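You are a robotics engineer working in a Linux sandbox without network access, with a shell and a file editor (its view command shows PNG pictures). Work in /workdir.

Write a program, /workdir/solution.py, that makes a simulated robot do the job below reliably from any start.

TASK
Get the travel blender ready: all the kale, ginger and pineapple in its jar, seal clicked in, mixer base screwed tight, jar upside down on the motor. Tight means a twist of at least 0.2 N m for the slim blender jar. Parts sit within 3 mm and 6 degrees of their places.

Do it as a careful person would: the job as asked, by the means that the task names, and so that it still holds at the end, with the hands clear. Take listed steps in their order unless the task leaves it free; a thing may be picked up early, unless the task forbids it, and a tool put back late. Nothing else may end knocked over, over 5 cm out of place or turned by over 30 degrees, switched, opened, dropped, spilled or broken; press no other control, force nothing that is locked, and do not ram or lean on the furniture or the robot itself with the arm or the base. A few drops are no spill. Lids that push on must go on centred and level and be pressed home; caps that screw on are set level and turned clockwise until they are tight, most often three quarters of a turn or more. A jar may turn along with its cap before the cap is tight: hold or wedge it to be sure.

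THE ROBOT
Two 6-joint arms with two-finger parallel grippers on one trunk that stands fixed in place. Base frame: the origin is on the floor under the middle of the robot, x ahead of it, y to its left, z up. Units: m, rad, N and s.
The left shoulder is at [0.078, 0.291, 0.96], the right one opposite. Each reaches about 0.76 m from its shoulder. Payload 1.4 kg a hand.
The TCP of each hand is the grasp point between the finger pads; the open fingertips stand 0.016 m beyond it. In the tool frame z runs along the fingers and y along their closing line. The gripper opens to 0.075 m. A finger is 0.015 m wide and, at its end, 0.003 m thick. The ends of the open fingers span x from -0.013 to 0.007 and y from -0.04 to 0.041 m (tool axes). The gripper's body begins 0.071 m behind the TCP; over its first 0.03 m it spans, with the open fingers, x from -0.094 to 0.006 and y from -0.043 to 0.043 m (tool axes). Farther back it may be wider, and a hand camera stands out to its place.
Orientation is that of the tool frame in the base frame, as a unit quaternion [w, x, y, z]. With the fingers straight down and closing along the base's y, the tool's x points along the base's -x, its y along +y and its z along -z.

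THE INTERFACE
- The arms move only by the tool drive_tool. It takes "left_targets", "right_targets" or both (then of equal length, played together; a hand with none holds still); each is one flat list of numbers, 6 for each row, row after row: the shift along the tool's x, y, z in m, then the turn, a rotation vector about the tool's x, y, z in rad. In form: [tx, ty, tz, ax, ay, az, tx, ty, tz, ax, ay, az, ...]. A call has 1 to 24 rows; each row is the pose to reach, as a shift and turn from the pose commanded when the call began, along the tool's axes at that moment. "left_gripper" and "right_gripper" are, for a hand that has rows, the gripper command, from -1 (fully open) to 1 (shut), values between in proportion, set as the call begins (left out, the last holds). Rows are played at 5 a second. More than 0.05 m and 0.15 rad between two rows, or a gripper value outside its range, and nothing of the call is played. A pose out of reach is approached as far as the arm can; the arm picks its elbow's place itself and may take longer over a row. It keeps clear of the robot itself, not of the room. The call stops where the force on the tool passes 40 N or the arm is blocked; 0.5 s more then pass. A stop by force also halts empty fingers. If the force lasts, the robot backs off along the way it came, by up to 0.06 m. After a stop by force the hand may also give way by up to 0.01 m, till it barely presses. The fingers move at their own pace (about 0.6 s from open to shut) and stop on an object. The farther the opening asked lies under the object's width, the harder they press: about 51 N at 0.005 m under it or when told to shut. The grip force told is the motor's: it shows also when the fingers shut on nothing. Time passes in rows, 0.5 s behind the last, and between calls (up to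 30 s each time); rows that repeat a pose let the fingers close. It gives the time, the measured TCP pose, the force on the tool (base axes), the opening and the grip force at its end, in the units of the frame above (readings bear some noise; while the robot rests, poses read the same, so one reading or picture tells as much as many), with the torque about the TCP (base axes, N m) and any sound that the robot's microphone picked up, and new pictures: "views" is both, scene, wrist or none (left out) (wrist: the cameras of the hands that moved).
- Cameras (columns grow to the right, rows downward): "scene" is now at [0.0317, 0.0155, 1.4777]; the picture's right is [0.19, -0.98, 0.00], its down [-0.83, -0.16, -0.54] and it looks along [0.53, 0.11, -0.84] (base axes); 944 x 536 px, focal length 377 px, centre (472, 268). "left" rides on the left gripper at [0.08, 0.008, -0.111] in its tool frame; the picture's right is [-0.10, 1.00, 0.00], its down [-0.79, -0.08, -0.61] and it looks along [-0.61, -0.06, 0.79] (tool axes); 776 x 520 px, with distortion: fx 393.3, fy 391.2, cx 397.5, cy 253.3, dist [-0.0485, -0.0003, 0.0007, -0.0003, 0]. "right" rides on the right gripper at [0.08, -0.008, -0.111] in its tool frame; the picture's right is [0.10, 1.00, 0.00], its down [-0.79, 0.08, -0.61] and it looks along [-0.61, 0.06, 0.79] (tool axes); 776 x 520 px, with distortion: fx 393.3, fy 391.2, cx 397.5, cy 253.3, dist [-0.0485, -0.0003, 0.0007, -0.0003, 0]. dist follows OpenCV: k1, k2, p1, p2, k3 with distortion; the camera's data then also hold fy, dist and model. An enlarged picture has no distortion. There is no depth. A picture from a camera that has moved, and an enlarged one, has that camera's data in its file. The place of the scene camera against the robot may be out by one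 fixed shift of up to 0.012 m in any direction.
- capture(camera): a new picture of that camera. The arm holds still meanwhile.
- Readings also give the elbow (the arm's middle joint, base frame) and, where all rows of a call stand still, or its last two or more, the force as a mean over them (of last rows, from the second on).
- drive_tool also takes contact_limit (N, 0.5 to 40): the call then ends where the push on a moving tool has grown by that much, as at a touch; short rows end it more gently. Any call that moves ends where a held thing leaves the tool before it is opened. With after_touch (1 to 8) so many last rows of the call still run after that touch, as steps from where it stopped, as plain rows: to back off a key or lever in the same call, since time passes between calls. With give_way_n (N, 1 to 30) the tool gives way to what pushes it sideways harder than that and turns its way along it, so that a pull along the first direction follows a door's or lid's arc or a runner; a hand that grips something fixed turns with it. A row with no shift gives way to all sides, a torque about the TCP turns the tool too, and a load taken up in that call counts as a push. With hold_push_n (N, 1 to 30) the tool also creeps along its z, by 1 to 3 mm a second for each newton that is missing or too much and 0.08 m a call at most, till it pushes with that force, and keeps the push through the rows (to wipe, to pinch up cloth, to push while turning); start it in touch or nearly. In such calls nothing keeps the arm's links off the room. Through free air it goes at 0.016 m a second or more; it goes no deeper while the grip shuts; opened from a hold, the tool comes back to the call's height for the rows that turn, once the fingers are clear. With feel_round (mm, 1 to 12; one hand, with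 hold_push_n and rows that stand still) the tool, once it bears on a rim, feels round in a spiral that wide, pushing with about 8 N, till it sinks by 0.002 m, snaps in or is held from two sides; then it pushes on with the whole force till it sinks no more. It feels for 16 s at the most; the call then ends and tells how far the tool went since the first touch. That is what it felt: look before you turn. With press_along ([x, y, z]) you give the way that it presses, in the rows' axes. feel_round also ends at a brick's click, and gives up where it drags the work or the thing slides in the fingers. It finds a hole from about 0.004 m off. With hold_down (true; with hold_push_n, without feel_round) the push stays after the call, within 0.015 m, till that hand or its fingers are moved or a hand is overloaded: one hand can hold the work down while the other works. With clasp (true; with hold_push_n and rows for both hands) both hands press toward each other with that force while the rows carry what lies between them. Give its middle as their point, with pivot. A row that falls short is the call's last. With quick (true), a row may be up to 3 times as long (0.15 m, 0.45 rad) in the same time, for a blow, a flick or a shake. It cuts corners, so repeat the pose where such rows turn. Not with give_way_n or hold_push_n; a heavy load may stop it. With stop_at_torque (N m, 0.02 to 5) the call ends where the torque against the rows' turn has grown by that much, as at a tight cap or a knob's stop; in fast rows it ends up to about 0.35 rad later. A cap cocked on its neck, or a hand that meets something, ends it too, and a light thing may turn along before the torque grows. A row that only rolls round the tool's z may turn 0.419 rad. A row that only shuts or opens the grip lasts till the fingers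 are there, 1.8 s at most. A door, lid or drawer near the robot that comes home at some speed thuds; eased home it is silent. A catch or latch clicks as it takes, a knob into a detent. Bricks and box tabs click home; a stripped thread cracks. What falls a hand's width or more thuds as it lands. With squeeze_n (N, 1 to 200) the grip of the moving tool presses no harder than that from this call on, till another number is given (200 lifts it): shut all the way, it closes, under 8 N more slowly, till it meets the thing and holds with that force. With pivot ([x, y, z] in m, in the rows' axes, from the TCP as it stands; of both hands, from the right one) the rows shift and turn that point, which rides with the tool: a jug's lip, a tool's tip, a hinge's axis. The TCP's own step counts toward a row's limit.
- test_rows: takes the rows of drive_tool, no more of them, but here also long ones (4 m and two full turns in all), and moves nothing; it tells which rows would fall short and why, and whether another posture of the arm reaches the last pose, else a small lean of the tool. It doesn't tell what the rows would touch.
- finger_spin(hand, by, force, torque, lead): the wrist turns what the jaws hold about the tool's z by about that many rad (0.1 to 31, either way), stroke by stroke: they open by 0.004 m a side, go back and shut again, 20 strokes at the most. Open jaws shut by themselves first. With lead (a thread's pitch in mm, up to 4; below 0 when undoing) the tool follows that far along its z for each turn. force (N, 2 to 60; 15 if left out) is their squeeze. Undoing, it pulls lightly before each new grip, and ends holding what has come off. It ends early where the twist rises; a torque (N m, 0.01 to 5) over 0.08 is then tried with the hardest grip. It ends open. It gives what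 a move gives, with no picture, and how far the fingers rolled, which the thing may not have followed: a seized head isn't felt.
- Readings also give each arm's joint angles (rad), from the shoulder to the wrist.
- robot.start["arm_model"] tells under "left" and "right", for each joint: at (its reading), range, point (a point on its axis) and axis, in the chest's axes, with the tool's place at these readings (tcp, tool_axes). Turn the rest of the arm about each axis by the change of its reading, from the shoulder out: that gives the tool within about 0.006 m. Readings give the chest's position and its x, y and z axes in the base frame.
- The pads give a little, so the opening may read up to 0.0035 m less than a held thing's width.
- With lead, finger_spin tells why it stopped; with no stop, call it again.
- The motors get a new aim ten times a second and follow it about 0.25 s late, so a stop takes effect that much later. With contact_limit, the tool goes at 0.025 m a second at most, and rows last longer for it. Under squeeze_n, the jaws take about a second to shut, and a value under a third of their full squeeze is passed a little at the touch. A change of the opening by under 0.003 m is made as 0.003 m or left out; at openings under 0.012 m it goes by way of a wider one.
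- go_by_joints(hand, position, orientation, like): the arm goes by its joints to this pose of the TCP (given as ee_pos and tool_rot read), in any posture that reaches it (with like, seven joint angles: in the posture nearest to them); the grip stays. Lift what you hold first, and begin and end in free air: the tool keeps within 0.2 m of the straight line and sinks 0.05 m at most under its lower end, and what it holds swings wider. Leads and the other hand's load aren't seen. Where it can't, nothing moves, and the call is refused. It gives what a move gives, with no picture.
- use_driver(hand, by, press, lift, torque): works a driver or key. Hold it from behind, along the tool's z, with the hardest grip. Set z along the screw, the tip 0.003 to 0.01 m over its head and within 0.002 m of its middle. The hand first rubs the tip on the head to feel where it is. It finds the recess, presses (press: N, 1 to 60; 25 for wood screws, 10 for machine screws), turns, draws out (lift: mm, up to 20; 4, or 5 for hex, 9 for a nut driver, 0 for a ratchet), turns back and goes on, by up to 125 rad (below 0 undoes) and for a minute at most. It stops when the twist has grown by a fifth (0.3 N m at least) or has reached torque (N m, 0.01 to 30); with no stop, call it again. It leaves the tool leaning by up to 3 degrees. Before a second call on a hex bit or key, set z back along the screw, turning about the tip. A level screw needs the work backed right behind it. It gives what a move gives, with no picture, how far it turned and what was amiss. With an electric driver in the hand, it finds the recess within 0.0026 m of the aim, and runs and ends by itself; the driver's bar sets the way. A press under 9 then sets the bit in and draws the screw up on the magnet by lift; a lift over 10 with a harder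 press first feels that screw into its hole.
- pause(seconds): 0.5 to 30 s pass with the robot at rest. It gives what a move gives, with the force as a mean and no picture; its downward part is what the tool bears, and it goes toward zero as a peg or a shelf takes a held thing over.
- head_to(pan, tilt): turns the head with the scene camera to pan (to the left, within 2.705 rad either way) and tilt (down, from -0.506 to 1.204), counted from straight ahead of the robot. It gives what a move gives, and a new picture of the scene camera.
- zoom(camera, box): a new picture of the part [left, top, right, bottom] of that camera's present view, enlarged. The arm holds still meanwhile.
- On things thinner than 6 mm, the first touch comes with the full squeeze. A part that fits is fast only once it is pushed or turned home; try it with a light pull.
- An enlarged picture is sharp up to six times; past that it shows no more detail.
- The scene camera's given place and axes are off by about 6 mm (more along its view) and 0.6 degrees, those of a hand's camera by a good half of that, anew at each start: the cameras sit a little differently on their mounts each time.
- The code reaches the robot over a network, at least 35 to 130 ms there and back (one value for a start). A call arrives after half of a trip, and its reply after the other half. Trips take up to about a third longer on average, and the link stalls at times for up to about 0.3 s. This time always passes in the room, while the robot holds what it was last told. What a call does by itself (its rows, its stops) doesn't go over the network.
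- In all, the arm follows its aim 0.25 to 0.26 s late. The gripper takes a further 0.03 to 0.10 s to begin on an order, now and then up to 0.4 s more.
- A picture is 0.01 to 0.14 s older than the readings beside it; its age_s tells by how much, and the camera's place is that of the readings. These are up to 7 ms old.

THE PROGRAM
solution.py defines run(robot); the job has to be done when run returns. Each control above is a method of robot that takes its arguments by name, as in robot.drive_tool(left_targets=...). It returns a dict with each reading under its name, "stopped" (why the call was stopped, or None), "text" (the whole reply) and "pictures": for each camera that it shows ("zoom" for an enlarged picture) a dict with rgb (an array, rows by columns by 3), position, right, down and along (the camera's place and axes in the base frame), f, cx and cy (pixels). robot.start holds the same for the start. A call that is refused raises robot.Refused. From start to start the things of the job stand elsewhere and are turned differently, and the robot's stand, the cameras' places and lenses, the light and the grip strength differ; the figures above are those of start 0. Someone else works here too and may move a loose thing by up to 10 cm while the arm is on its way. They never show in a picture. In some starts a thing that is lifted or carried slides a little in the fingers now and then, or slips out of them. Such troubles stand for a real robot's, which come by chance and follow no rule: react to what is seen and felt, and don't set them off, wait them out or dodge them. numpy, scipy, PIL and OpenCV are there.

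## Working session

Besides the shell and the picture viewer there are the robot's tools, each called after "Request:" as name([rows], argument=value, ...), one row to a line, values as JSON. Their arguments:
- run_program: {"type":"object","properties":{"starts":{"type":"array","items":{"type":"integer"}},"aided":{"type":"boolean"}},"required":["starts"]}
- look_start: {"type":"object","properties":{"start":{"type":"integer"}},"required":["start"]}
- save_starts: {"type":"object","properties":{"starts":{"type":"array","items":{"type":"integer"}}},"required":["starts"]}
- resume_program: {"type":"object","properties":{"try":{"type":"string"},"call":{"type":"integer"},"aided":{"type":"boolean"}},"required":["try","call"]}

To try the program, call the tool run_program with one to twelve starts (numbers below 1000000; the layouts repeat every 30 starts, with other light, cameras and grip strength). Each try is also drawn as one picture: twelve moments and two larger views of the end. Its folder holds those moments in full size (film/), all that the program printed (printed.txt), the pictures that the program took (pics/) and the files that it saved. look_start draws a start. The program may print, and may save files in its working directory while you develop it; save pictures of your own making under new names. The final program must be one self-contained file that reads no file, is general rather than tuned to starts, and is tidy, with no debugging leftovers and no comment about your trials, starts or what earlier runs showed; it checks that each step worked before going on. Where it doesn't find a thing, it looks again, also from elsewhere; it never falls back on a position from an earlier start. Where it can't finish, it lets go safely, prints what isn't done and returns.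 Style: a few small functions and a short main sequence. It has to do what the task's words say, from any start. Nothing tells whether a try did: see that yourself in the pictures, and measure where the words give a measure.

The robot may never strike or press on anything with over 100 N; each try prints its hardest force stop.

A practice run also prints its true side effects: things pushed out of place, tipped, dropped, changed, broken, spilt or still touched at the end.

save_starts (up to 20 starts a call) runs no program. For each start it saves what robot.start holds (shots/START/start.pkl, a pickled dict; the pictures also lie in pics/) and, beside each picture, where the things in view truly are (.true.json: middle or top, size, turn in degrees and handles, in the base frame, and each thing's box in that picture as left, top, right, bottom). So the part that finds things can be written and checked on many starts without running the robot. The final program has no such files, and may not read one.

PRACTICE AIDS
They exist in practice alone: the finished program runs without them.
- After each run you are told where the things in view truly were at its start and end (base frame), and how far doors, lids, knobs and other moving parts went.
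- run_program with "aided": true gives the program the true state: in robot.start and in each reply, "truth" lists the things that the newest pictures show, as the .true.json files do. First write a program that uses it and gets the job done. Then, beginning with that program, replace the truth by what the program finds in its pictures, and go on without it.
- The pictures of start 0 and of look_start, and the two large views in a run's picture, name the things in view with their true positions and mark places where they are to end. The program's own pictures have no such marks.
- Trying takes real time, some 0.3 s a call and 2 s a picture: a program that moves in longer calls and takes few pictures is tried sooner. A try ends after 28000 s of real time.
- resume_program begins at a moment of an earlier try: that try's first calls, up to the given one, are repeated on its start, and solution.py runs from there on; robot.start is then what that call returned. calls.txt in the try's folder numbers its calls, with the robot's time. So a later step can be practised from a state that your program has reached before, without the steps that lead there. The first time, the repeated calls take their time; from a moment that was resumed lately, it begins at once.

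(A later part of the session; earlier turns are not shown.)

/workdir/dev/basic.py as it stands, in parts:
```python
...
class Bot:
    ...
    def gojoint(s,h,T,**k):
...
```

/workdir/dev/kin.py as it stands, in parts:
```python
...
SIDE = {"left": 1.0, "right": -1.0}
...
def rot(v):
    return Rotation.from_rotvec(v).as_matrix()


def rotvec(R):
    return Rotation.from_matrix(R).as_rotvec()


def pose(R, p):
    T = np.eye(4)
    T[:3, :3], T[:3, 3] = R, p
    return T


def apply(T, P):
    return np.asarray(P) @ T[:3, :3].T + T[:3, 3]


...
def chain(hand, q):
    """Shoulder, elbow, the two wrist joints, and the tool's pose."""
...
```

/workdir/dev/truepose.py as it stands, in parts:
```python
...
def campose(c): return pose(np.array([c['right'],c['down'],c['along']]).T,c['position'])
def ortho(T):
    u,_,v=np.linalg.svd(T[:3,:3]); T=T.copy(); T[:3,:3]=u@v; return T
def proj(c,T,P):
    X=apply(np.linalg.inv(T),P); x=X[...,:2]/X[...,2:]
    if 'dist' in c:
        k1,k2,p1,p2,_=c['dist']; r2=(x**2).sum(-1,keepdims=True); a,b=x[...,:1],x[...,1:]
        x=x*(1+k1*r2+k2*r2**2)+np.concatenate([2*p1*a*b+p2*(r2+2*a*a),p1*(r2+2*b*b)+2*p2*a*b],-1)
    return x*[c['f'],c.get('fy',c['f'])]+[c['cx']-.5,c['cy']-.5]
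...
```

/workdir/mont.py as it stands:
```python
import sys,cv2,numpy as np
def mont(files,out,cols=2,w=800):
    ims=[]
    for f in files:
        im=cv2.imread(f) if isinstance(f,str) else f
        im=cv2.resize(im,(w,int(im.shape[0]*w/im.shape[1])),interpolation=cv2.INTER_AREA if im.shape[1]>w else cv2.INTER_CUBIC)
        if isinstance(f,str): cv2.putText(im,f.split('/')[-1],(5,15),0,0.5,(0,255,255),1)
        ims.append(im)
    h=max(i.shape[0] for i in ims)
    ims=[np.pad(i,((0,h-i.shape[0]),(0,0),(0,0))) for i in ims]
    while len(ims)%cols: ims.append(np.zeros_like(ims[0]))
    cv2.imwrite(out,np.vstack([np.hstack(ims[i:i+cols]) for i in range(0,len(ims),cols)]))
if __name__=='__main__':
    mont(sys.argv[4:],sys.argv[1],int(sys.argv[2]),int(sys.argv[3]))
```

View /workdir/pics/a.png

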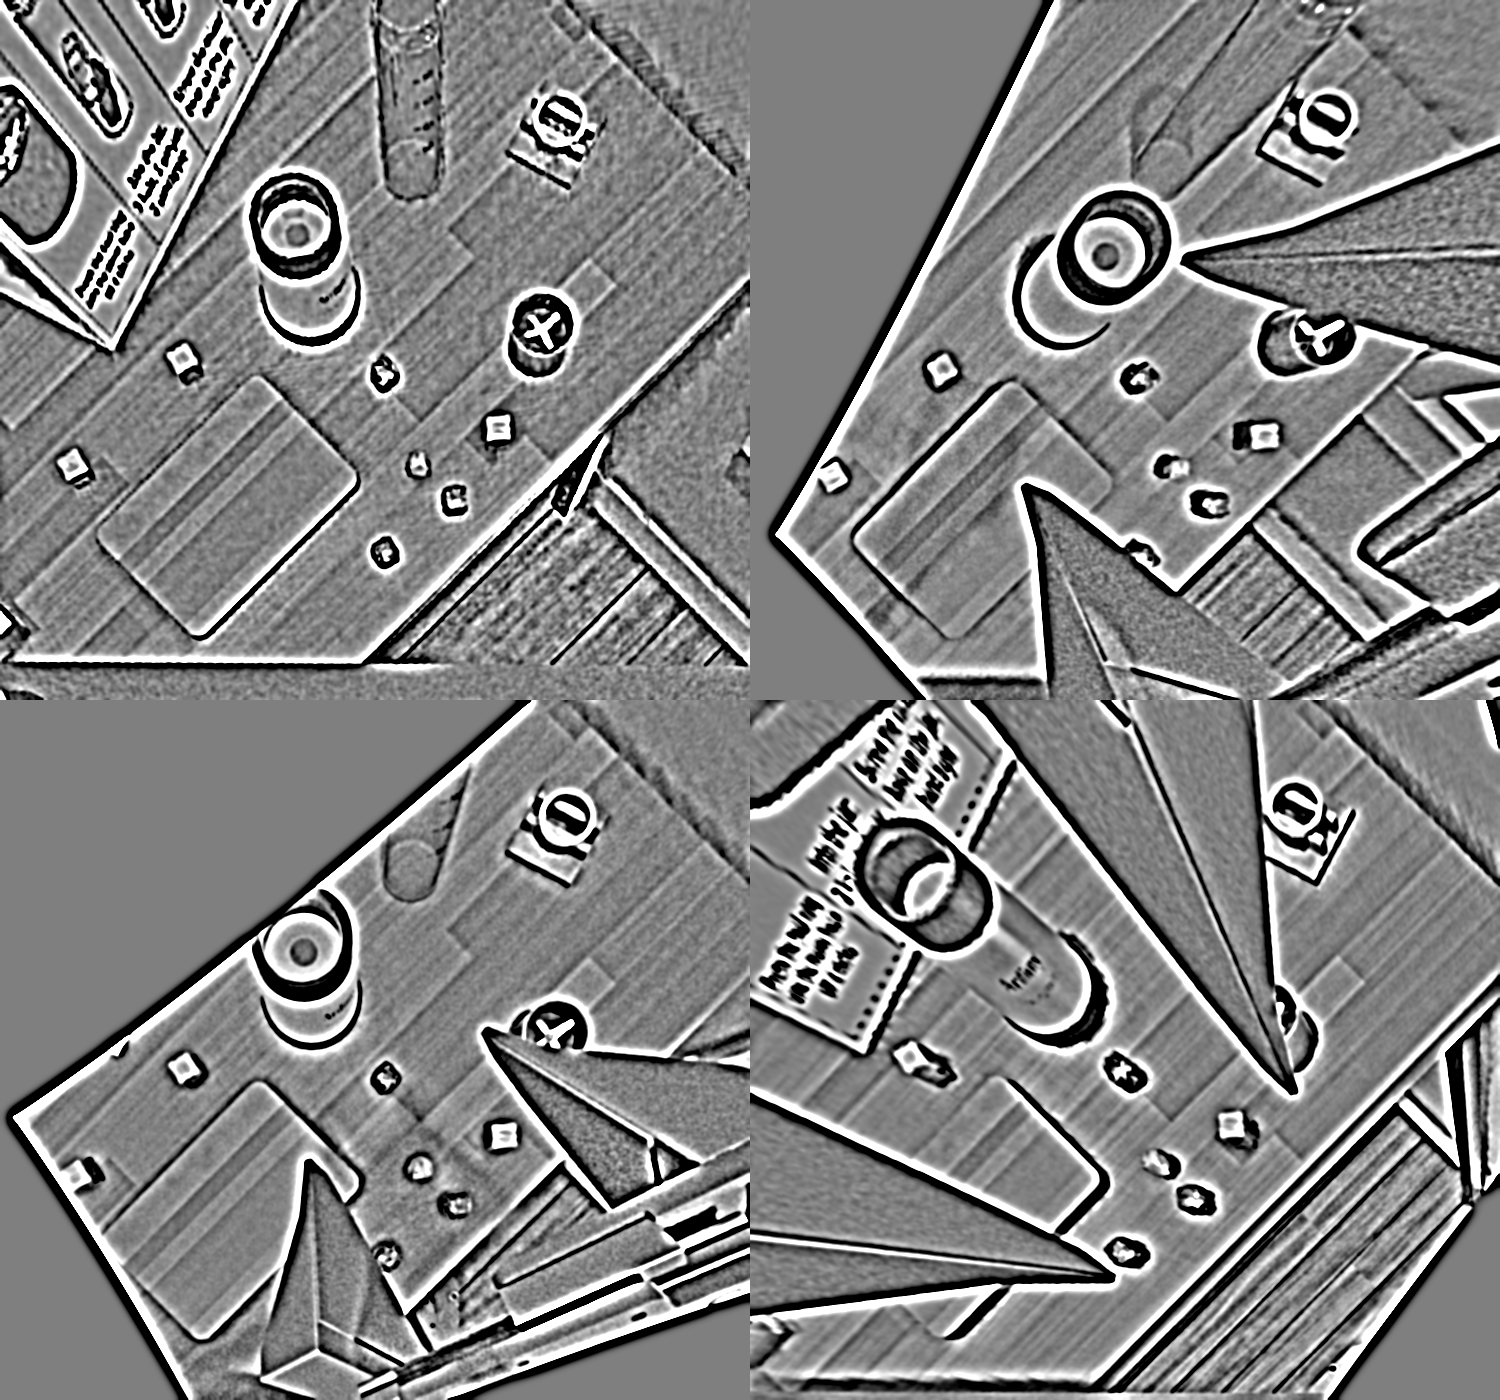

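```bash
cd /workdir/dev; cat > dense.py <<'E'
from truepose import *
import json,time
STEP=0.0015
X,Y=np.meshgrid(np.arange(0.15,0.9,STEP),np.arange(-0.35,0.5,STEP),indexing='ij'); G=np.stack([X,Y,0*X+0.74],-1)
def woodmask(rgb):
    hsv=cv2.cvtColor(cv2.GaussianBlur(rgb,(0,0),1.2),cv2.COLOR_RGB2HSV); h,s,v=[hsv[...,i] for i in range(3)]
    return ((h>9)&(h<21)&(s>60)&(s<180)&(v>45)).astype(np.uint8)
def band(o,m,s1,s2):
    B=lambda a,s:cv2.GaussianBlur(a,(0,0),s)
    m=m.astype(np.float32)
    d=B(o*m,s1)/(B(m,s1)+1e-4)-B(o*m,s2)/(B(m,s2)+1e-4)
    return np.tanh(d/0.03)*m
def orth(c,T,hide=None):
    uv=proj(c,T,G).astype(np.float32)
    if 'g' not in c:
        c['g']=np.log(c['rgb'].astype(np.float32).mean(-1)+4); c['m']=cv2.erode(woodmask(c['rgb']),np.ones((5,5)))
    ok=apply(np.linalg.inv(T),G); ok=(ok[...,2]>0.6*np.linalg.norm(ok,axis=-1))
    m=cv2.remap(c['m'],uv[...,0],uv[...,1],cv2.INTER_NEAREST)*ok
    C=T[:3,3]
    for (x,y,z,r) in OBJ:
        for t in np.linspace(0,1,8):
            zz=0.74+t*(z-0.74); k=(C[2]-0.74)/(C[2]-zz)
            cv2.circle(m,(int((C[1]+(y-C[1])*k+0.35)/STEP),int((C[0]+(x-C[0])*k-0.15)/STEP)),int(r*k/STEP)+2,0,-1)
    return cv2.remap(c['g'],uv[...,0],uv[...,1],cv2.INTER_LINEAR),m
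def align(c,T,ref,scales=((3,9),(3,9),(2,6),(2,6),(1.2,4),(1.2,4),(1.2,4),(1,4),(1,4),(1,4))):
    for s1,s2 in scales:
        o,m=orth(c,T); m=m*ref[1]
        a=band(o,m,s1,s2); b=band(ref[0],m,s1,s2)
        B=lambda x:cv2.GaussianBlur(x,(0,0),10)
        ea,eb=B(a*a)+1e-3,B(b*b)+1e-3
        ncc=B(a*b)/np.sqrt(ea*eb); a=a/np.sqrt(ea); b=b/np.sqrt(eb)
        gx,gy=np.gradient((a+b)/2,STEP)
        w=np.clip(ncc+0.2,0,1)**2*cv2.erode(m,np.ones((3,3)))/(1+(a-b)**2)
        I=w>0.01; d=G[I]-T[:3,3]; g=np.stack([gx[I],gy[I],-(gx[I]*d[:,0]+gy[I]*d[:,1])/d[:,2]],-1)
        J=np.c_[np.cross(d,g),g]; H=(J*w[I][:,None]).T@J; 
        x=1.5*np.linalg.solve(H+np.diag([1e3]*3+[1e4]*3),(J*w[I][:,None]).T@(a-b)[I])
        T=pose(rot(x[:3])@T[:3,:3],T[:3,3]+x[3:])
    return T,ncc[m>0].mean(),m.sum(),np.sqrt(np.diag(np.linalg.inv(H)))*4,a,b
if __name__=='__main__':
    run='../runs/007_start0'
    data=pickle.load(open(run+'/data.pkl','rb')); res=pickle.load(open(run+'/poses.pkl','rb'))
    things={}
    for h,r in data:
        for t in r['truth']: things[(t['name'],tuple(t['centre']))]=t
    OBJ=[(*t['centre'][:2],t['foot_top_z'][1],t['size'][0]*(0.55 if t['size'][0]>0.058 else 0.9)) for t in things.values() if t['name'].split()[0] in('kale','pineapple','seal','travel','slim') or 'mixer' in t['name'] or 'nub' in t['name']]
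    c=json.load(open(run+'/pics/003_scene.json')); c['rgb']=cv2.imread(run+'/pics/003_scene.png')[...,::-1].copy()
    T=ortho(campose(c)); T[:3,:3]=rot(np.radians([.5,0,-.8]))@T[:3,:3]; T[:3,3]+=[-.0008,.0023,-.011]
    o,m=orth(c,T); U=(X-Y)/2**.5; V=(X+Y)/2**.5
    m=m*(V>0.2)*~((abs(U-(0.339-0.219)/2**.5)<0.125)&(abs(V-(0.339+0.219)/2**.5)<0.085))*(U<0.62)
    ref=(o,m.astype(np.uint8)); out=[]
    for i,((h,r),(_,q,T0,T1,n)) in enumerate(zip(data,res)):
        t=time.time(); T,score,n,sd,a,b=align(r['pictures'][h],T1,ref)
        T2=align(r['pictures'][h],T,ref,((1,4),)*4); T,score,n,sd,a,b=T2
        tcp=np.array(r[h+'_ee_pos']); D=T@np.linalg.inv(T0); 
        print(h,'%.2f'%score,n,'rot',np.degrees(rotvec(D[:3,:3])),'tcp',(apply(D,tcp)-tcp)*1000,'sd',np.degrees(sd[:3])*10,sd[3:]*1000,np.degrees(q),'%.1f'%(time.time()-t))
        out.append((h,q,T0,T,score,n,sd))
        if i==9: cv2.imwrite('../pics/a.png',np.clip(np.hstack([a,b])*50+128,0,255))
    pickle.dump(out,open(run+'/dense.pkl','wb'))
E
python3 dense.py
```

```text
left 0.55 54850 rot [ 0.5 -1.6  0.6] tcp [0.9 0.  3.8] sd [0.9 0.5 0.3] [0.5 0.7 0.5] [ 22.6 -11.  114.6  48.9  99.8 -93.7] 1.5
left 0.58 58468 rot [ 0.1 -2.5 -0. ] tcp [ 0.9 -3.2  3.8] sd [0.6 0.6 0.3] [0.4 0.6 0.5] [ 51.7  -1.9 102.7  71.4 125.  -44.4] 1.3
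left 0.56 44655 rot [ 2.6 -1.  -0. ] tcp [-8.1 -3.9 -5.5] sd [1.  1.3 0.5] [0.9 0.7 0.7] [ 11.1  23.4 102.   52.8  35.2  95. ] 1.3
left 0.55 46466 rot [ 0.8 -1.9  0.5] tcp [ 0.4 -3.1  3. ] sd [1.2 1.2 0.3] [1.  0.9 0.6] [ 32.3  -0.7 101.4  58.5 100.8 -92.3] 1.3
left 0.58 47249 rot [ 3.  -1.  -0.6] tcp [-9.4 -6.3 -5.2] sd [1.  1.2 0.4] [0.9 0.7 0.5] [ 5.5 26.1 95.7 63.8 36.2 91.6] 1.3
left 0.56 38824 rot [ 0.8 -2.   0.5] tcp [-0.4 -2.7  1.2] sd [1.3 1.1 0.6] [0.9 0.8 0.7] [ 28.3  18.7  85.2  61.4  93.3 -88.6] 1.3
left 0.49 48383 rot [ 1.1 -1.6  0.6] tcp [2.  0.4 3.2] sd [0.9 0.6 0.4] [0.6 0.6 0.6] [ 18.9   7.   92.8  63.   91.4 -90.3] 1.3
left 0.61 40318 rot [ 2.  -1.   0.2] tcp [-6.8 -3.9 -6.2] sd [0.9 0.8 0.3] [0.5 0.7 0.8] [  4.3  -4.  124.6  43.5  31.7  93.7] 1.4
left 0.64 72622 rot [ 0.2 -2.8 -0. ] tcp [-1.1 -5.2  0.2] sd [0.5 0.6 0.2] [0.5 0.4 0.3] [ 54.3  38.7  63.4  77.7 133.5 -84.5] 1.4
left 0.59 54201 rot [ 0.2 -2.3  0.3] tcp [-2.  -5.   3.1] sd [0.8 1.2 0.3] [0.8 0.7 0.4] [ 53.1   9.3 108.8  43.9 125.4 -93.6] 1.3
left 0.56 50079 rot [ 1.  -1.6  0.6] tcp [ 1.4 -0.9  4. ] sd [1.  0.6 0.3] [0.6 0.8 0.7] [ 22.  -12.9 104.7  66.1  93.8 -91.5] 1.3
left 0.53 42688 rot [ 2.  -1.6 -0.2] tcp [-6.5 -2.6 -8.2] sd [1.4 1.7 0.3] [1.2 1.  0.4] [20.  38.1 65.4 76.2 50.4 75.1] 1.5
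left 0.57 54563 rot [ 0.  -2.3  0.2] tcp [ 1.5 -1.6  4. ] sd [0.6 0.4 0.3] [0.3 0.6 0.5] [ 46.7 -17.9 122.9  57.9 120.6 -54.4] 1.6
left 0.53 45619 rot [ 1.6 -2.5  0.1] tcp [-5.8  0.4 -9.6] sd [0.7 0.5 0.3] [0.4 0.6 0.4] [34.  39.1 58.9 82.  64.5 98.8] 1.6
left 0.57 49198 rot [ 0.2 -2.7  0.2] tcp [-0.9 -5.4  1.4] sd [1.1 1.1 0.4] [0.8 0.9 0.5] [ 57.8  21.1  86.3  66.2 125.9 -69.7] 1.7
left 0.61 54987 rot [-0.1 -2.4  0.4] tcp [-1.4 -3.5  2.5] sd [0.7 0.9 0.3] [0.6 0.7 0.5] [ 61.3  14.6 104.1  45.9 134.3 -82.1] 1.7
left 0.53 48588 rot [ 0.7 -2.4  0.3] tcp [-0.3 -3.7  1.9] sd [1.  1.3 0.3] [0.9 0.8 0.2] [ 39.4  29.9  73.3  66.9 114.  -91.7] 1.6
left 0.59 45434 rot [ 2.  -1.7  0.6] tcp [-5.9 -4.1 -6.9] sd [1.2 0.9 0.3] [0.7 1.  0.4] [23.2 11.9 93.7 56.2 53.4 97.9] 1.6
left 0.57 32089 rot [ 1.6 -2.  -0. ] tcp [ -8.4   0.2 -10.5] sd [1.4 1.8 0.4] [1.1 0.9 0.7] [ 13.5  24.1 100.2  58.8  37.8  52.3] 1.7
left 0.60 43213 rot [ 2.2 -1.1 -1.1] tcp [-9.  -4.4 -7.8] sd [0.8 0.6 0.4] [0.5 0.5 0.5] [ 1.1 38.4 83.1 79.2 29.9 54.5] 1.8
left 0.58 51311 rot [ 0.3 -2.3  0.6] tcp [-2.4 -4.3  3.8] sd [1.1 1.3 0.3] [1.  1.  0.4] [ 49.1   3.9  98.7  52.2 118.8 -91.7] 1.8
left 0.62 48527 rot [ 1.3 -3.   0.2] tcp [ -3.1  -0.2 -11.7] sd [0.5 0.5 0.4] [0.4 0.5 0.5] [47.6 39.9 52.3 84.6 75.8 93.8] 1.7
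right 0.72 50990 rot [ 4.4 -2.   0.5] tcp [-17.5  14.5   2.1] sd [0.5 0.4 0.5] [0.5 0.6 0.7] [ 61.1 -15.2 113.4  74.8 128.5 -29.2] 1.8
right 0.66 40964 rot [ 4.2 -2.5 -0. ] tcp [-12.7  12.7  -0.6] sd [1.  0.7 0.6] [0.5 0.9 0.8] [ 52.9  21.5  81.3  79.9 123.5 -31.5] 1.8
right 0.72 49019 rot [ 4.9 -1.2  0.2] tcp [-20.8  14.4  -3.7] sd [0.5 0.5 0.5] [0.4 0.6 0.7] [ 72.9   6.7 102.1  79.4 136.8 -15.7] 1.8
right 0.65 58373 rot [ 2.9 -4.7  0.2] tcp [-4.9  8.1  1.8] sd [0.3 0.4 0.4] [0.5 0.4 0.5] [ 24.8  -6.  102.7  80.3  82.8 -22.3] 1.8
right 0.63 41528 rot [ 3.5 -2.9  0.5] tcp [-12.4  11.3  11.8] sd [1.  0.8 0.5] [0.7 0.7 0.7] [ 44.4  11.2  98.5  44.8 112.6 -90.7] 1.8
right 0.67 50537 rot [ 4.3 -1.2  0.1] tcp [-19.2  13.4   0.4] sd [0.8 0.7 0.4] [0.5 0.8 0.7] [ 66.3  21.4  87.1  74.4 137.7 -56.3] 1.8
right 0.67 38778 rot [ 3.5 -3.1  0.4] tcp [-10.4  10.7  12. ] sd [0.9 0.6 0.6] [0.7 0.7 0.7] [ 40.5  -3.1 116.3  43.3 106.2 -87.8] 1.7
right 0.69 63885 rot [ 4.3 -2.4  0.4] tcp [-14.6  14.6   3.4] sd [0.3 0.3 0.3] [0.4 0.4 0.5] [ 56.6  -9.8 111.7  68.1 117.8 -12.8] 1.8
right 0.61 35786 rot [ 3.4 -3.   0.2] tcp [-8.9 12.3  6.6] sd [0.6 0.9 0.5] [0.7 0.4 0.5] [ 38.5  30.4  69.8  74.  106.4 -95.7] 1.8
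right 0.69 58390 rot [ 2.2 -5.1 -0.1] tcp [-3.9  4.1 -1. ] sd [0.3 0.3 0.4] [0.4 0.3 0.5] [17.6 11.5 98.3 73.4 70.7 -5.6] 1.8
right 0.70 59060 rot [ 3.7 -3.7 -0.1] tcp [-8.2 11.8  0.1] sd [0.4 0.3 0.3] [0.3 0.4 0.4] [44.1 20.  81.  79.4 87.3 16.8] 1.8
right 0.69 58994 rot [ 4.  -1.1 -0.2] tcp [-17.8  13.9   0.9] sd [0.5 0.8 0.3] [0.6 0.5 0.3] [ 68.6  43.   60.5  75.1 133.6 -90.1] 1.8
right 0.70 62511 rot [ 2.4 -4.1  0.6] tcp [-10.6   7.3  16.7] sd [0.4 0.3 0.3] [0.4 0.3 0.6] [ 24.3 -17.8 121.9  40.6  94.9 -97.3] 1.7
right 0.71 67908 rot [ 3.9 -1.8  0.3] tcp [-18.3  13.8   7.1] sd [0.5 0.5 0.3] [0.4 0.5 0.4] [  59.5   12.8   99.    51.3  130.5 -102.7] 1.8
right 0.69 49715 rot [ 1.4 -5.  -0.1] tcp [-14.5   2.1   8.7] sd [0.6 0.6 0.4] [0.6 0.5 0.6] [17.6 27.5 78.5 65.  39.8 94.4] 1.8
right 0.59 41890 rot [ 2.5 -4.1  0. ] tcp [-10.2   9.1   3.6] sd [0.8 0.7 0.5] [0.5 0.7 0.6] [34.9 42.3 57.8 81.7 67.8 75.8] 1.7
right 0.73 51856 rot [ 1.7 -5.  -0.1] tcp [-15.2   3.1  10.5] sd [0.5 0.5 0.4] [0.5 0.4 0.6] [ 20.5  -5.6 121.5  44.2  42.9  94.6] 1.7
right 0.67 52189 rot [ 4.5 -1.3  0. ] tcp [-19.3  14.   -0.4] sd [0.6 0.6 0.4] [0.4 0.6 0.7] [ 68.6   9.3  99.5  74.2 134.9 -37.7] 1.7
right 0.39 48270 rot [3.9 0.8 0.1] tcp [-0.4 13.5  3.9] sd [0.8 1.1 0.4] [0.9 0.6 0.6] [ 55.1  30.5  72.3  74.1 122.9 -83.8] 1.7
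right 0.68 62976 rot [ 3.5 -4.   0.2] tcp [-5.7 10.1  2.9] sd [0.3 0.3 0.3] [0.4 0.3 0.5] [ 34.1   7.6  93.8  75.1  88.  -31.1] 1.8
right 0.68 47598 rot [ 3.8 -2.3  0.5] tcp [-15.9  11.5  12.8] sd [0.8 0.6 0.5] [0.6 0.7 0.7] [ 53.5 -12.  119.7  41.8 120.1 -85.5] 1.8
right 0.71 54361 rot [ 3.3 -3.5  0.2] tcp [-13.5  11.4   7.9] sd [0.5 0.7 0.4] [0.5 0.6 0.6] [47.1 22.9 71.3 72.  76.1 84.3] 1.7[ WARN:0@13.932] global loadsave.cpp:1063 imwrite_ Unsupported depth image for selected encoder is fallbacked to CV_8U.
```

```bash
cd /workdir/dev; cat > t_model.py <<'E'
from truepose import *
np.set_printoptions(precision=2)
D=pickle.load(open('../runs/007_start0/dense.pkl','rb'))
def grav(h,q):
    def U(q):
        P,T=chain(h,q); return 9.8*(1.2*(P[0,2]+P[1,2])/2+1.0*(P[1,2]+P[2,2])/2+0.45*(P[2,2]+P[3,2])/2+0.4*P[3,2]+0.7*apply(T,[-0.035,0,-0.09])[2])
    return -np.array([(U(q+e*1e-4)-U(q))/1e-4 for e in np.eye(6)])
for h in SIDE:
    d=[x for x in D if x[0]==h and x[4]>0.45]
    M=np.linalg.inv(chain(h,d[0][1])[1])@d[0][2]
    G=np.array([grav(h,x[1]) for x in d])
    if h=='left': print(G.round(2)[:8], M.round(4))
    for name,use in [('off',[0]),('off+mount',[0,1]),('+world',[0,1,2]),('+flex',[0,1,2,3]),('+play',[0,1,2,4]),('+both',[0,1,2,3,4]),('+gain',[0,1,2,5])]:
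        def f(x):
            x=x.reshape(6,6)*np.isin(np.arange(6),use)[:,None]; out=[]
            for (_,q,T0,T,*_),g in zip(d,G):
                F=chain(h,q)[1]
                P=pose(rot(x[2,:3]),x[2,3:]+[.4,0,.74]-rot(x[2,:3])@[.4,0,.74])@chain(h,q+x[0]+x[3]*g+x[4]*np.tanh(g/0.05)+x[5]*(q-[.7,.2,1.6,1.1,1.57,0]))[1]@np.linalg.inv(F)@T0@pose(rot(x[1,:3]),x[1,3:])
                E=P@np.linalg.inv(T); out.append(np.r_[np.degrees(rotvec(E[:3,:3]))*5,(apply(E,F[:3,3])-F[:3,3])*1000])
            return np.array(out)
        pr=np.array([[.05]*6,[.006]*3+[.003]*3,[.006]*3+[.005]*3,[.02]*6,[.01]*6,[.02]*6]).ravel()
        s=least_squares(lambda x:np.r_[f(x).ravel(),x/pr],np.zeros(36)); x=s.x.reshape(6,6); r=f(s.x)
        print(h,name,'rms deg',r[:,:3].std(0)/5,'mm',r[:,3:].std(0))
        print('    off',np.degrees(x[0]),'mount',np.degrees(x[1,:3]),x[1,3:]*1000,'world',np.degrees(x[2,:3]),x[2,3:]*1000)
        if len(use)>3: print('    flex',np.degrees(x[3]),'play',np.degrees(x[4]),'gain',x[5]*100)
E
python3 t_model.py
```

```text
[[-0.    4.19  5.75  0.68 -0.13  0.03]
 [-0.    4.93  5.2   0.14 -0.33  0.03]
 [-0.    7.99  4.75  0.04  0.46  0.  ]
 [-0.    5.48  5.58  0.52 -0.15  0.02]
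 [-0.    8.29  4.7  -0.12  0.46  0.01]
 [-0.    8.05  5.44  0.37 -0.09  0.02]
 [-0.    6.48  5.49  0.44 -0.07  0.02]
 [-0.    4.61  5.18  0.33  0.46 -0.01]] [[-0.1  -0.79 -0.61  0.08]
 [ 1.   -0.08 -0.06  0.01]
 [-0.   -0.61  0.79 -0.11]
 [ 0.    0.    0.    1.  ]]
left off rms deg [0.34 0.35 0.19] mm [2.18 1.85 3.  ]
    off [ 1.16 -0.74  1.49 -1.87  2.35  0.82] mount [0. 0. 0.] [0. 0. 0.] world [0. 0. 0.] [0. 0. 0.]
left off+mount rms deg [0.31 0.18 0.14] mm [0.79 1.35 2.93]
    off [ 1.19 -0.9   1.65 -1.92  2.4   0.81] mount [-0.24 -0.21 -0.3 ] [ 3.08 -0.83  0.3 ] world [0. 0. 0.] [0. 0. 0.]
left +world rms deg [0.21 0.18 0.13] mm [0.92 1.1  1.05]
    off [ 0.7   0.77  0.12 -1.47  1.78  0.7 ] mount [-0.38 -0.03 -0.13] [ 2.68 -3.27  3.99] world [ 0.25 -0.88 -0.02] [-3.14  3.06  6.23]
left +flex rms deg [0.21 0.18 0.12] mm [0.76 1.09 0.9 ]
    off [ 0.76  0.26  0.79 -1.61  1.73  0.79] mount [-0.29 -0.05 -0.16] [ 2.97 -3.06  3.73] world [ 0.22 -1.   -0.05] [-1.44  2.67  6.8 ]
    flex [ 0.    0.05 -0.07  0.58  0.28  0.62] play [0. 0. 0. 0. 0. 0.] gain [0. 0. 0. 0. 0. 0.]
left +play rms deg [0.21 0.16 0.12] mm [0.93 1.09 1.01]
    off [ 0.72  0.82  0.14 -1.56  1.77  0.7 ] mount [-0.27 -0.02 -0.12] [ 2.72 -3.26  3.94] world [ 0.24 -0.93 -0.03] [-2.88  3.15  7.18]
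    flex [-0.  0.  0. -0. -0.  0.] play [-0.    0.03  0.01  0.1   0.12  0.28] gain [0. 0. 0. 0. 0. 0.]
left +both rms deg [0.21 0.17 0.12] mm [0.74 1.11 0.88]
    off [ 0.76  0.22  0.85 -1.59  1.76  0.76] mount [-0.15 -0.04 -0.15] [ 2.93 -2.98  3.24] world [ 0.31 -0.89 -0.05] [-2.01  3.14  5.55]
    flex [-0.    0.04 -0.11  0.62 -0.42  0.03] play [-0.    0.01  0.03  0.02  0.35  0.21] gain [0. 0. 0. 0. 0. 0.]
left +gain rms deg [0.21 0.19 0.11] mm [0.73 1.11 0.89]
    off [ 0.69  0.67 -0.11 -1.11  1.75  0.71] mount [-0.4  -0.04 -0.15] [ 2.94 -2.84  2.73] world [ 0.27 -0.92 -0.03] [-2.25  2.75  3.63]
    flex [ 0.  0.  0.  0. -0.  0.] play [ 0.  0. -0.  0. -0.  0.] gain [-0.41  0.35 -0.16 -0.98  0.04 -0.06]
right off rms deg [0.6  0.91 0.3 ] mm [3.53 5.09 5.24]
    off [ 2.11 -3.3   2.9  -3.98 -0.15  1.65] mount [0. 0. 0.] [0. 0. 0.] world [0. 0. 0.] [0. 0. 0.]
right off+mount rms deg [0.48 0.61 0.25] mm [2.64 3.2  4.47]
    off [ 2.21 -2.2   4.99 -7.35  0.34  1.62] mount [-0.29  0.7   0.58] [ -1.96   5.99 -15.17] world [0. 0. 0.] [0. 0. 0.]
right +world rms deg [0.12 0.1  0.11] mm [0.62 0.49 0.63]
    off [ 0.2   0.29 -0.21 -4.48 -0.75 -0.17] mount [-0.51  0.05  0.1 ] [-1.62 -0.47 -2.62] world [-0.17 -0.66 -0.36] [-18.3   -3.02   2.4 ]
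right +flex rms deg [0.1  0.08 0.1 ] mm [0.6  0.48 0.58]
    off [ 0.21 -0.13  0.55 -4.3  -0.75 -0.19] mount [-0.44  0.06  0.1 ] [-1.65 -0.29 -2.83] world [-0.08 -0.75 -0.36] [-17.08  -1.97   2.01]
    flex [-0.    0.04 -0.15  0.43  0.24  0.65] play [0. 0. 0. 0. 0. 0.] gain [0. 0. 0. 0. 0. 0.]
right +play rms deg [0.1  0.09 0.1 ] mm [0.57 0.47 0.62]
    off [ 0.18  0.33 -0.21 -4.46 -0.79 -0.23] mount [-0.53  0.04  0.08] [-1.61 -0.56 -2.58] world [-0.18 -0.69 -0.36] [-18.18  -2.99   2.8 ]
    flex [-0. -0.  0. -0.  0.  0.] play [ 0.    0.01 -0.01  0.03 -0.    0.27] gain [0. 0. 0. 0. 0. 0.]
right +both rms deg [0.09 0.07 0.1 ] mm [0.59 0.47 0.55]
    off [ 0.2  -0.09  0.62 -4.28 -0.76 -0.22] mount [-0.45  0.06  0.1 ] [-1.61 -0.3  -2.91] world [-0.12 -0.72 -0.36] [-17.26  -2.12   1.67]
    flex [ 0.    0.04 -0.17  0.44 -0.14  0.05] play [-0.   -0.    0.02 -0.01  0.1   0.19] gain [0. 0. 0. 0. 0. 0.]
right +gain rms deg [0.09 0.08 0.1 ] mm [0.6 0.4 0.6]
    off [ 0.21  0.03 -0.03 -4.23 -0.76 -0.2 ] mount [-0.45  0.06  0.1 ] [-1.63  0.03 -4.01] world [-0.09 -0.75 -0.36] [-16.29  -1.32   1.  ]
    flex [-0. -0.  0. -0. -0. -0.] play [ 0.  0.  0.  0.  0. -0.] gain [-0.04  0.12 -0.72 -0.9  -0.2  -0.09]
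```

```bash
cd /workdir; cat > solution.py <<'E'
import sys; sys.path.insert(0,'/workdir/dev')
from basic import *
PARK=np.array([0,-0.8,2.0,0.4,np.pi/2,0])
def run(robot):
    b=Bot(robot)
    for h in SIDE:
        r=b.gojoint(h,chain(h,PARK)[1])
    r=robot.head_to(pan=0,tilt=1.0); c=r['pictures']['scene']; out={'wide':c,'tiles':[],'truth':r['truth'],'start':robot.start}
    w,hh=0.8*c['f'],0.8*c['f']*536/944
    for x0 in (c['cx']-0.75*c['f'],c['cx']-0.75*c['f']+w-4):
        for y0 in (c['cy']-hh+2,c['cy']-2):
            r=robot.zoom(camera='scene',box=[int(x0),int(y0),int(x0+w),int(y0+hh)])
            out['tiles'].append(r['pictures']['zoom']); out['truth']=out['truth']+r['truth']
    pickle.dump(out,open('survey.pkl','wb'))
E
```

```text
(no output)
```

Request:
run_program(starts=[30,41,43,48,52,59], aided=true)

```text
start 30: the program ran to its end; ended at 8 s after 7 calls; force stops 0; side effects: none; picture: runs/008_start30/film.png
truly, at the start (base frame, m): small mixer base middle [0.503, -0.086, 0.758], turned 124.0 degrees; pineapple cube middle [0.374, 0.366, 0.752], turned 120.0 degrees; pineapple cube middle [0.477, 0.26, 0.752], turned 31.0 degrees; pineapple cube middle [0.412, -0.046, 0.752], turned 93.0 degrees; ginger nub middle [0.382, 0.032, 0.751], turned -90.0 degrees; kale wad middle [0.469, 0.066, 0.752], turned 38.0 degrees; kale wad middle [0.346, -0.004, 0.752], turned 98.0 degrees; kale wad middle [0.294, 0.064, 0.752], turned 127.0 degrees; seal ring middle [0.714, -0.105, 0.757], turned -28.0 degrees; slim blender jar middle [0.678, 0.04, 0.817], turned 115.0 degrees; small chopping board middle [0.339, 0.219, 0.746], turned -45.0 degrees; travel blender motor middle [0.548, 0.138, 0.791], turned -45.0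 degrees; ginger shot pack middle [0.244, 0.477, 0.758], turned 43.0 degrees
truly, at the end (base frame, m): small mixer base middle [0.503, -0.086, 0.758], turned 124.0 degrees; pineapple cube middle [0.374, 0.366, 0.752], turned 120.0 degrees; pineapple cube middle [0.477, 0.26, 0.752], turned 31.0 degrees; pineapple cube middle [0.412, -0.046, 0.752], turned 93.0 degrees; ginger nub middle [0.382, 0.032, 0.751], turned -90.0 degrees; kale wad middle [0.469, 0.066, 0.752], turned 38.0 degrees; kale wad middle [0.346, -0.004, 0.752], turned 98.0 degrees; kale wad middle [0.294, 0.064, 0.752], turned 127.0 degrees; seal ring middle [0.714, -0.105, 0.757], turned -28.0 degrees; slim blender jar middle [0.678, 0.04, 0.817], turned 115.0 degrees

start 41: the program ran to its end; ended at 8 s after 7 calls; force stops 0; side effects: none; picture: runs/008_start41/film.png
truly, at the start (base frame, m): small mixer base middle [0.569, -0.154, 0.758], turned -177.0 degrees; pineapple cube middle [0.262, 0.125, 0.764], turned -59.0 degrees; pineapple cube middle [0.326, -0.074, 0.752], turned -77.0 degrees; pineapple cube middle [0.556, 0.136, 0.752], turned -165.0 degrees; ginger nub middle [0.443, -0.104, 0.751], turned 2.0 degrees; kale wad middle [0.366, 0.276, 0.752], turned 26.0 degrees; kale wad middle [0.46, -0.049, 0.752], turned -83.0 degrees; kale wad middle [0.501, 0.179, 0.752], turned 108.0 degrees; seal ring middle [0.592, -0.291, 0.757], turned -61.0 degrees; slim blender jar middle [0.726, -0.049, 0.817], turned 114.0 degrees; small chopping board middle [0.331, 0.115, 0.746], turned -38.0 degrees; drying rest middle [0.592, -0.291, 0.747], turned -61.0 degrees; travel blender motor middle [0.583, 0.032, 0.791], turned -45.0 degrees; ginger shot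 pack middle [0.279, 0.371, 0.758], turned 43.0 degrees
truly, at the end (base frame, m): small mixer base middle [0.569, -0.154, 0.758], turned -177.0 degrees; pineapple cube middle [0.262, 0.125, 0.764], turned -59.0 degrees; pineapple cube middle [0.326, -0.074, 0.752], turned -77.0 degrees; pineapple cube middle [0.556, 0.136, 0.752], turned -165.0 degrees; ginger nub middle [0.443, -0.104, 0.751], turned 2.0 degrees; kale wad middle [0.366, 0.276, 0.752], turned 26.0 degrees; kale wad middle [0.46, -0.049, 0.752], turned -83.0 degrees; kale wad middle [0.501, 0.179, 0.752], turned 108.0 degrees; seal ring middle [0.592, -0.291, 0.757], turned -61.0 degrees; slim blender jar middle [0.726, -0.049, 0.817], turned 114.0 degrees

start 43: the program ran to its end; ended at 8 s after 7 calls; force stops 0; side effects: none; picture: runs/008_start43/film.png
truly, at the start (base frame, m): small mixer base middle [0.336, -0.385, 0.758], turned -93.0 degrees; pineapple cube middle [0.305, -0.195, 0.752], turned -109.0 degrees; pineapple cube middle [0.399, -0.19, 0.752], turned -77.0 degrees; pineapple cube middle [0.324, -0.099, 0.752], turned 47.0 degrees; ginger nub middle [0.57, -0.144, 0.751], turned -146.0 degrees; kale wad middle [0.582, -0.019, 0.752], turned -126.0 degrees; kale wad middle [0.522, 0.115, 0.752], turned -136.0 degrees; kale wad middle [0.389, -0.308, 0.752], turned 116.0 degrees; seal ring middle [0.504, -0.54, 0.757], turned -65.0 degrees; slim blender jar middle [0.568, -0.406, 0.817], turned 104.0 degrees; green mailer right front ear middle [0.311, 0.313, 0.741], turned to -0.0 degrees (shut 90.0, open 0.0); green mailer right outer wall middle [0.386, 0.307, 0.741], turned to 0.0 degrees (shut 90.0, open 0.0); green mailer right wall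 top middle [0.386, 0.28, 0.741], turned to 0.0 degrees (shut 90.0, open 0.0); green mailer right inner wall middle [0.386, 0.253, 0.741], turned to 0.0 degrees (shut 90.0, open 0.0); green mailer front wall middle [0.31, 0.42, 0.741], turned to 0.0 degrees (shut 90.0, open 0.0); green mailer middle [0.386, 0.42, 0.741], turned -90.0 degrees
truly, at the end (base frame, m): small mixer base middle [0.336, -0.385, 0.758], turned -93.0 degrees; pineapple cube middle [0.305, -0.195, 0.752], turned -109.0 degrees; pineapple cube middle [0.399, -0.19, 0.752], turned -77.0 degrees; pineapple cube middle [0.324, -0.099, 0.752], turned 47.0 degrees; ginger nub middle [0.57, -0.144, 0.751], turned -146.0 degrees; kale wad middle [0.582, -0.019, 0.752], turned -126.0 degrees; kale wad middle [0.522, 0.115, 0.752], turned -136.0 degrees; kale wad middle [0.389, -0.308, 0.752], turned 116.0 degrees; seal ring middle [0.504, -0.54, 0.757], turned -65.0 degrees; slim blender jar middle [0.568, -0.406, 0.817], turned 104.0 degrees
truly, parts that move: green mailer right front ear turns from 90 (shut) to 0 (open) degrees: -0 at the start, -0 to -0 on the way, -0 at the end; green mailer right outer wall turns from 90 (shut) to 0 (open) degrees: 0 at the start, 0 to 0 on the way, 0 at the end; green mailer right wall top turns from 90 (shut) to 0 (open) degrees: 0 at the start, 0 to 0 on the way, 0 at the end; green mailer right inner wall turns from 90 (shut) to 0 (open) degrees: 0 at the start, 0 to 0 on the way, 0 at the end; green mailer front wall turns from 90 (shut) to 0 (open) degrees: 0 at the start, 0 to 0 on the way, 0 at the end

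start 48: the program ran to its end; ended at 8 s after 7 calls; force stops 0; side effects: none; picture: runs/008_start48/film.png
truly, at the start (base frame, m): small mixer base middle [0.553, -0.58, 0.758], turned -56.0 degrees; pineapple cube middle [0.292, -0.087, 0.764], turned -106.0 degrees; pineapple cube middle [0.238, -0.443, 0.752], turned 145.0 degrees; ginger nub middle [0.455, -0.059, 0.751], turned -73.0 degrees; kale wad middle [0.361, -0.056, 0.764], turned -80.0 degrees; kale wad middle [0.473, -0.132, 0.752], turned -93.0 degrees; kale wad middle [0.303, -0.351, 0.752], turned -116.0 degrees; seal ring middle [0.251, -0.634, 0.757], turned -93.0 degrees; slim blender jar middle [0.371, -0.532, 0.817], turned 82.0 degrees; green mailer middle [0.286, 0.27, 0.741], turned -90.0 degrees; green mailer back wall middle [0.363, 0.27, 0.741], turned to -0.0 degrees (shut 90.0, open 0.0); travel blender motor middle [0.435, -0.39, 0.791], turned -90.0 degrees; green mailer left outer wall middle [0.286, 0.383, 0.741], turned to -0.0 degrees (shut 90.0, open 0.0); green mailer left back ear middle [0.361, 0.377, 0.741], turned to 0.0 degrees (shut 90.0, open 0.0); green mailer front wall middle [0.21, 0.27, 0.741], turned to 0.0 degrees (shut 90.0, open 0.0); green mailer left wall top middle [0.286, 0.41, 0.741], turned to 0.0 degrees (shut 90.0, open 0.0)
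truly, at the end (base frame, m): small mixer base middle [0.553, -0.58, 0.758], turned -56.0 degrees; pineapple cube middle [0.292, -0.087, 0.764], turned -106.0 degrees; pineapple cube middle [0.238, -0.443, 0.752], turned 145.0 degrees; pineapple cube middle [0.199, -0.533, 0.752], turned 135.0 degrees; ginger nub middle [0.455, -0.059, 0.751], turned -73.0 degrees; kale wad middle [0.361, -0.056, 0.764], turned -80.0 degrees; kale wad middle [0.473, -0.132, 0.752], turned -93.0 degrees; kale wad middle [0.303, -0.351, 0.752], turned -116.0 degrees; seal ring middle [0.251, -0.634, 0.757], turned -93.0 degrees; slim blender jar middle [0.371, -0.532, 0.817], turned 82.0 degrees
truly, parts that move: green mailer back wall turns from 90 (shut) to 0 (open) degrees: -0 at the start, -0 to -0 on the way, -0 at the end; green mailer left outer wall turns from 90 (shut) to 0 (open) degrees: -0 at the start, -0 to -0 on the way, -0 at the end; green mailer left back ear turns from 90 (shut) to 0 (open) degrees: 0 at the start, 0 to 0 on the way, 0 at the end; green mailer front wall turns from 90 (shut) to 0 (open) degrees: 0 at the start, 0 to 0 on the way, 0 at the end; green mailer left wall top turns from 90 (shut) to 0 (open) degrees: 0 at the start, 0 to 0 on the way, 0 at the end

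start 52: the program ran to its end; ended at 8 s after 7 calls; force stops 0; side effects: none; picture: runs/008_start52/film.png
truly, at the start (base frame, m): small mixer base middle [0.371, -0.23, 0.758], turned 64.0 degrees; pineapple cube middle [0.279, 0.018, 0.752], turned -50.0 degrees; pineapple cube middle [0.519, 0.093, 0.752], turned 91.0 degrees; pineapple cube middle [0.497, 0.008, 0.752], turned -43.0 degrees; ginger nub middle [0.329, -0.045, 0.751], turned -70.0 degrees; kale wad middle [0.536, 0.172, 0.752], turned 56.0 degrees; kale wad middle [0.482, 0.269, 0.752], turned -11.0 degrees; kale wad middle [0.354, -0.147, 0.752], turned -8.0 degrees; seal ring middle [0.441, -0.398, 0.757], turned -56.0 degrees; slim blender jar middle [0.52, -0.228, 0.817], turned 65.0 degrees; green mailer right front ear middle [0.261, 0.463, 0.741], turned to -0.0 degrees (shut 90.0, open 0.0); green mailer right wall top middle [0.336, 0.43, 0.741], turned to 0.0 degrees (shut 90.0, open 0.0); green mailer right outer wall middle [0.336, 0.458, 0.741], turned to 0.0 degrees (shut 90.0, open 0.0); green mailer right inner wall middle [0.336, 0.403, 0.741], turned to 0.0 degrees (shut 90.0, open 0.0); green mailer right back ear middle [0.411, 0.463, 0.741], turned to 0.0 degrees (shut 90.0, open 0.0); green mailer front wall middle [0.26, 0.57, 0.741], turned to 0.0 degrees (shut 90.0, open 0.0)
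truly, at the end (base frame, m): small mixer base middle [0.371, -0.23, 0.758], turned 64.0 degrees; pineapple cube middle [0.279, 0.018, 0.752], turned -50.0 degrees; pineapple cube middle [0.519, 0.093, 0.752], turned 91.0 degrees; pineapple cube middle [0.497, 0.008, 0.752], turned -43.0 degrees; ginger nub middle [0.329, -0.045, 0.751], turned -70.0 degrees; kale wad middle [0.536, 0.172, 0.752], turned 56.0 degrees; kale wad middle [0.482, 0.269, 0.752], turned -11.0 degrees; kale wad middle [0.354, -0.147, 0.752], turned -8.0 degrees; seal ring middle [0.441, -0.398, 0.757], turned -56.0 degrees; slim blender jar middle [0.52, -0.228, 0.817], turned 65.0 degrees
truly, parts that move: green mailer right front ear turns from 90 (shut) to 0 (open) degrees: -0 at the start, -0 to -0 on the way, -0 at the end; green mailer right wall top turns from 90 (shut) to 0 (open) degrees: 0 at the start, 0 to 0 on the way, 0 at the end; green mailer right outer wall turns from 90 (shut) to 0 (open) degrees: 0 at the start, 0 to 0 on the way, 0 at the end; green mailer right inner wall turns from 90 (shut) to 0 (open) degrees: 0 at the start, 0 to 0 on the way, 0 at the end; green mailer right back ear turns from 90 (shut) to 0 (open) degrees: 0 at the start, 0 to 0 on the way, 0 at the end; green mailer front wall turns from 90 (shut) to 0 (open) degrees: 0 at the start, 0 to 0 on the way, 0 at the end

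start 59: the program ran to its end; ended at 9 s after 7 calls; force stops 0; side effects: none; picture: runs/008_start59/film.png
truly, at the start (base frame, m): small mixer base middle [0.206, 0.079, 0.758], turned -164.0 degrees; pineapple cube middle [0.381, 0.308, 0.752], turned 75.0 degrees; pineapple cube middle [0.38, -0.064, 0.752], turned 9.0 degrees; pineapple cube middle [0.304, -0.041, 0.752], turned 110.0 degrees; ginger nub middle [0.421, -0.13, 0.751], turned -24.0 degrees; kale wad middle [0.244, 0.339, 0.752], turned 142.0 degrees; kale wad middle [0.441, 0.244, 0.752], turned 124.0 degrees; kale wad middle [0.408, 0.016, 0.752], turned -155.0 degrees; seal ring middle [0.622, -0.186, 0.757], turned -49.0 degrees; slim blender jar middle [0.646, -0.024, 0.817], turned 102.0 degrees; small chopping board middle [0.304, 0.184, 0.746], turned -45.0 degrees; travel blender motor middle [0.513, 0.103, 0.791], turned -45.0 degrees; drying rest middle [0.622, -0.186, 0.747], turned -49.0 degrees; ginger shot pack middle [0.209, 0.442, 0.758], turned 43.0 degrees; leaflet middle [0.595, 0.4, 0.873], turned -57.0 degrees
truly, at the end (base frame, m): small mixer base middle [0.206, 0.079, 0.758], turned -164.0 degrees; pineapple cube middle [0.381, 0.308, 0.752], turned 75.0 degrees; pineapple cube middle [0.38, -0.064, 0.752], turned 9.0 degrees; pineapple cube middle [0.304, -0.041, 0.752], turned 110.0 degrees; ginger nub middle [0.421, -0.13, 0.751], turned -24.0 degrees; kale wad middle [0.244, 0.339, 0.752], turned 142.0 degrees; kale wad middle [0.441, 0.244, 0.752], turned 124.0 degrees; kale wad middle [0.408, 0.016, 0.752], turned -155.0 degrees; seal ring middle [0.622, -0.186, 0.757], turned -49.0 degrees; slim blender jar middle [0.646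, -0.024, 0.817], turned 102.0 degrees
```

```bash
cd /workdir; ls runs; python3 mont.py pics/a.png 2 944 runs/*_start48/pics/*zoom.png runs/*_start48/pics/0*[1-9]_scene.png runs/*_start59/pics/0*[1-9]_scene.png; cat runs/*_start48/pics/*zoom.json
```

```text
002_start1
004_start22
005_start22
006_start0
007_start0
008_start30
008_start41
008_start43
008_start48
008_start52
008_start59
{"position": [0.0333, -0.0001, 1.4778], "right": [-0.0009, -1.0, 0.0], "down": [-0.8411, 0.0008, -0.5409], "along": [0.5409, -0.0005, -0.8411], "f": 1173.1, "cx": 883.7, "cy": 529.5, "age_s": 0.015}{"position": [0.0333, -0.0001, 1.4778], "right": [-0.0009, -1.0, 0.0], "down": [-0.8411, 0.0008, -0.5409], "along": [0.5409, -0.0005, -0.8411], "f": 1178.6, "cx": 885.6, "cy": 6.9, "age_s": 0.035}{"position": [0.0333, -0.0001, 1.4778], "right": [-0.0009, -1.0, 0.0], "down": [-0.8411, 0.0008, -0.5409], "along": [0.5409, -0.0005, -0.8411], "f": 1173.1, "cx": -41.4, "cy": 529.5, "age_s": 0.022}{"position": [0.0333, -0.0001, 1.4778], "right": [-0.0009, -1.0, 0.0], "down": [-0.8411, 0.0008, -0.5409], "along": [0.5409, -0.0005, -0.8411], "f": 1180.2, "cx": -44.5, "cy": 6.5, "age_s": 0.032}
```

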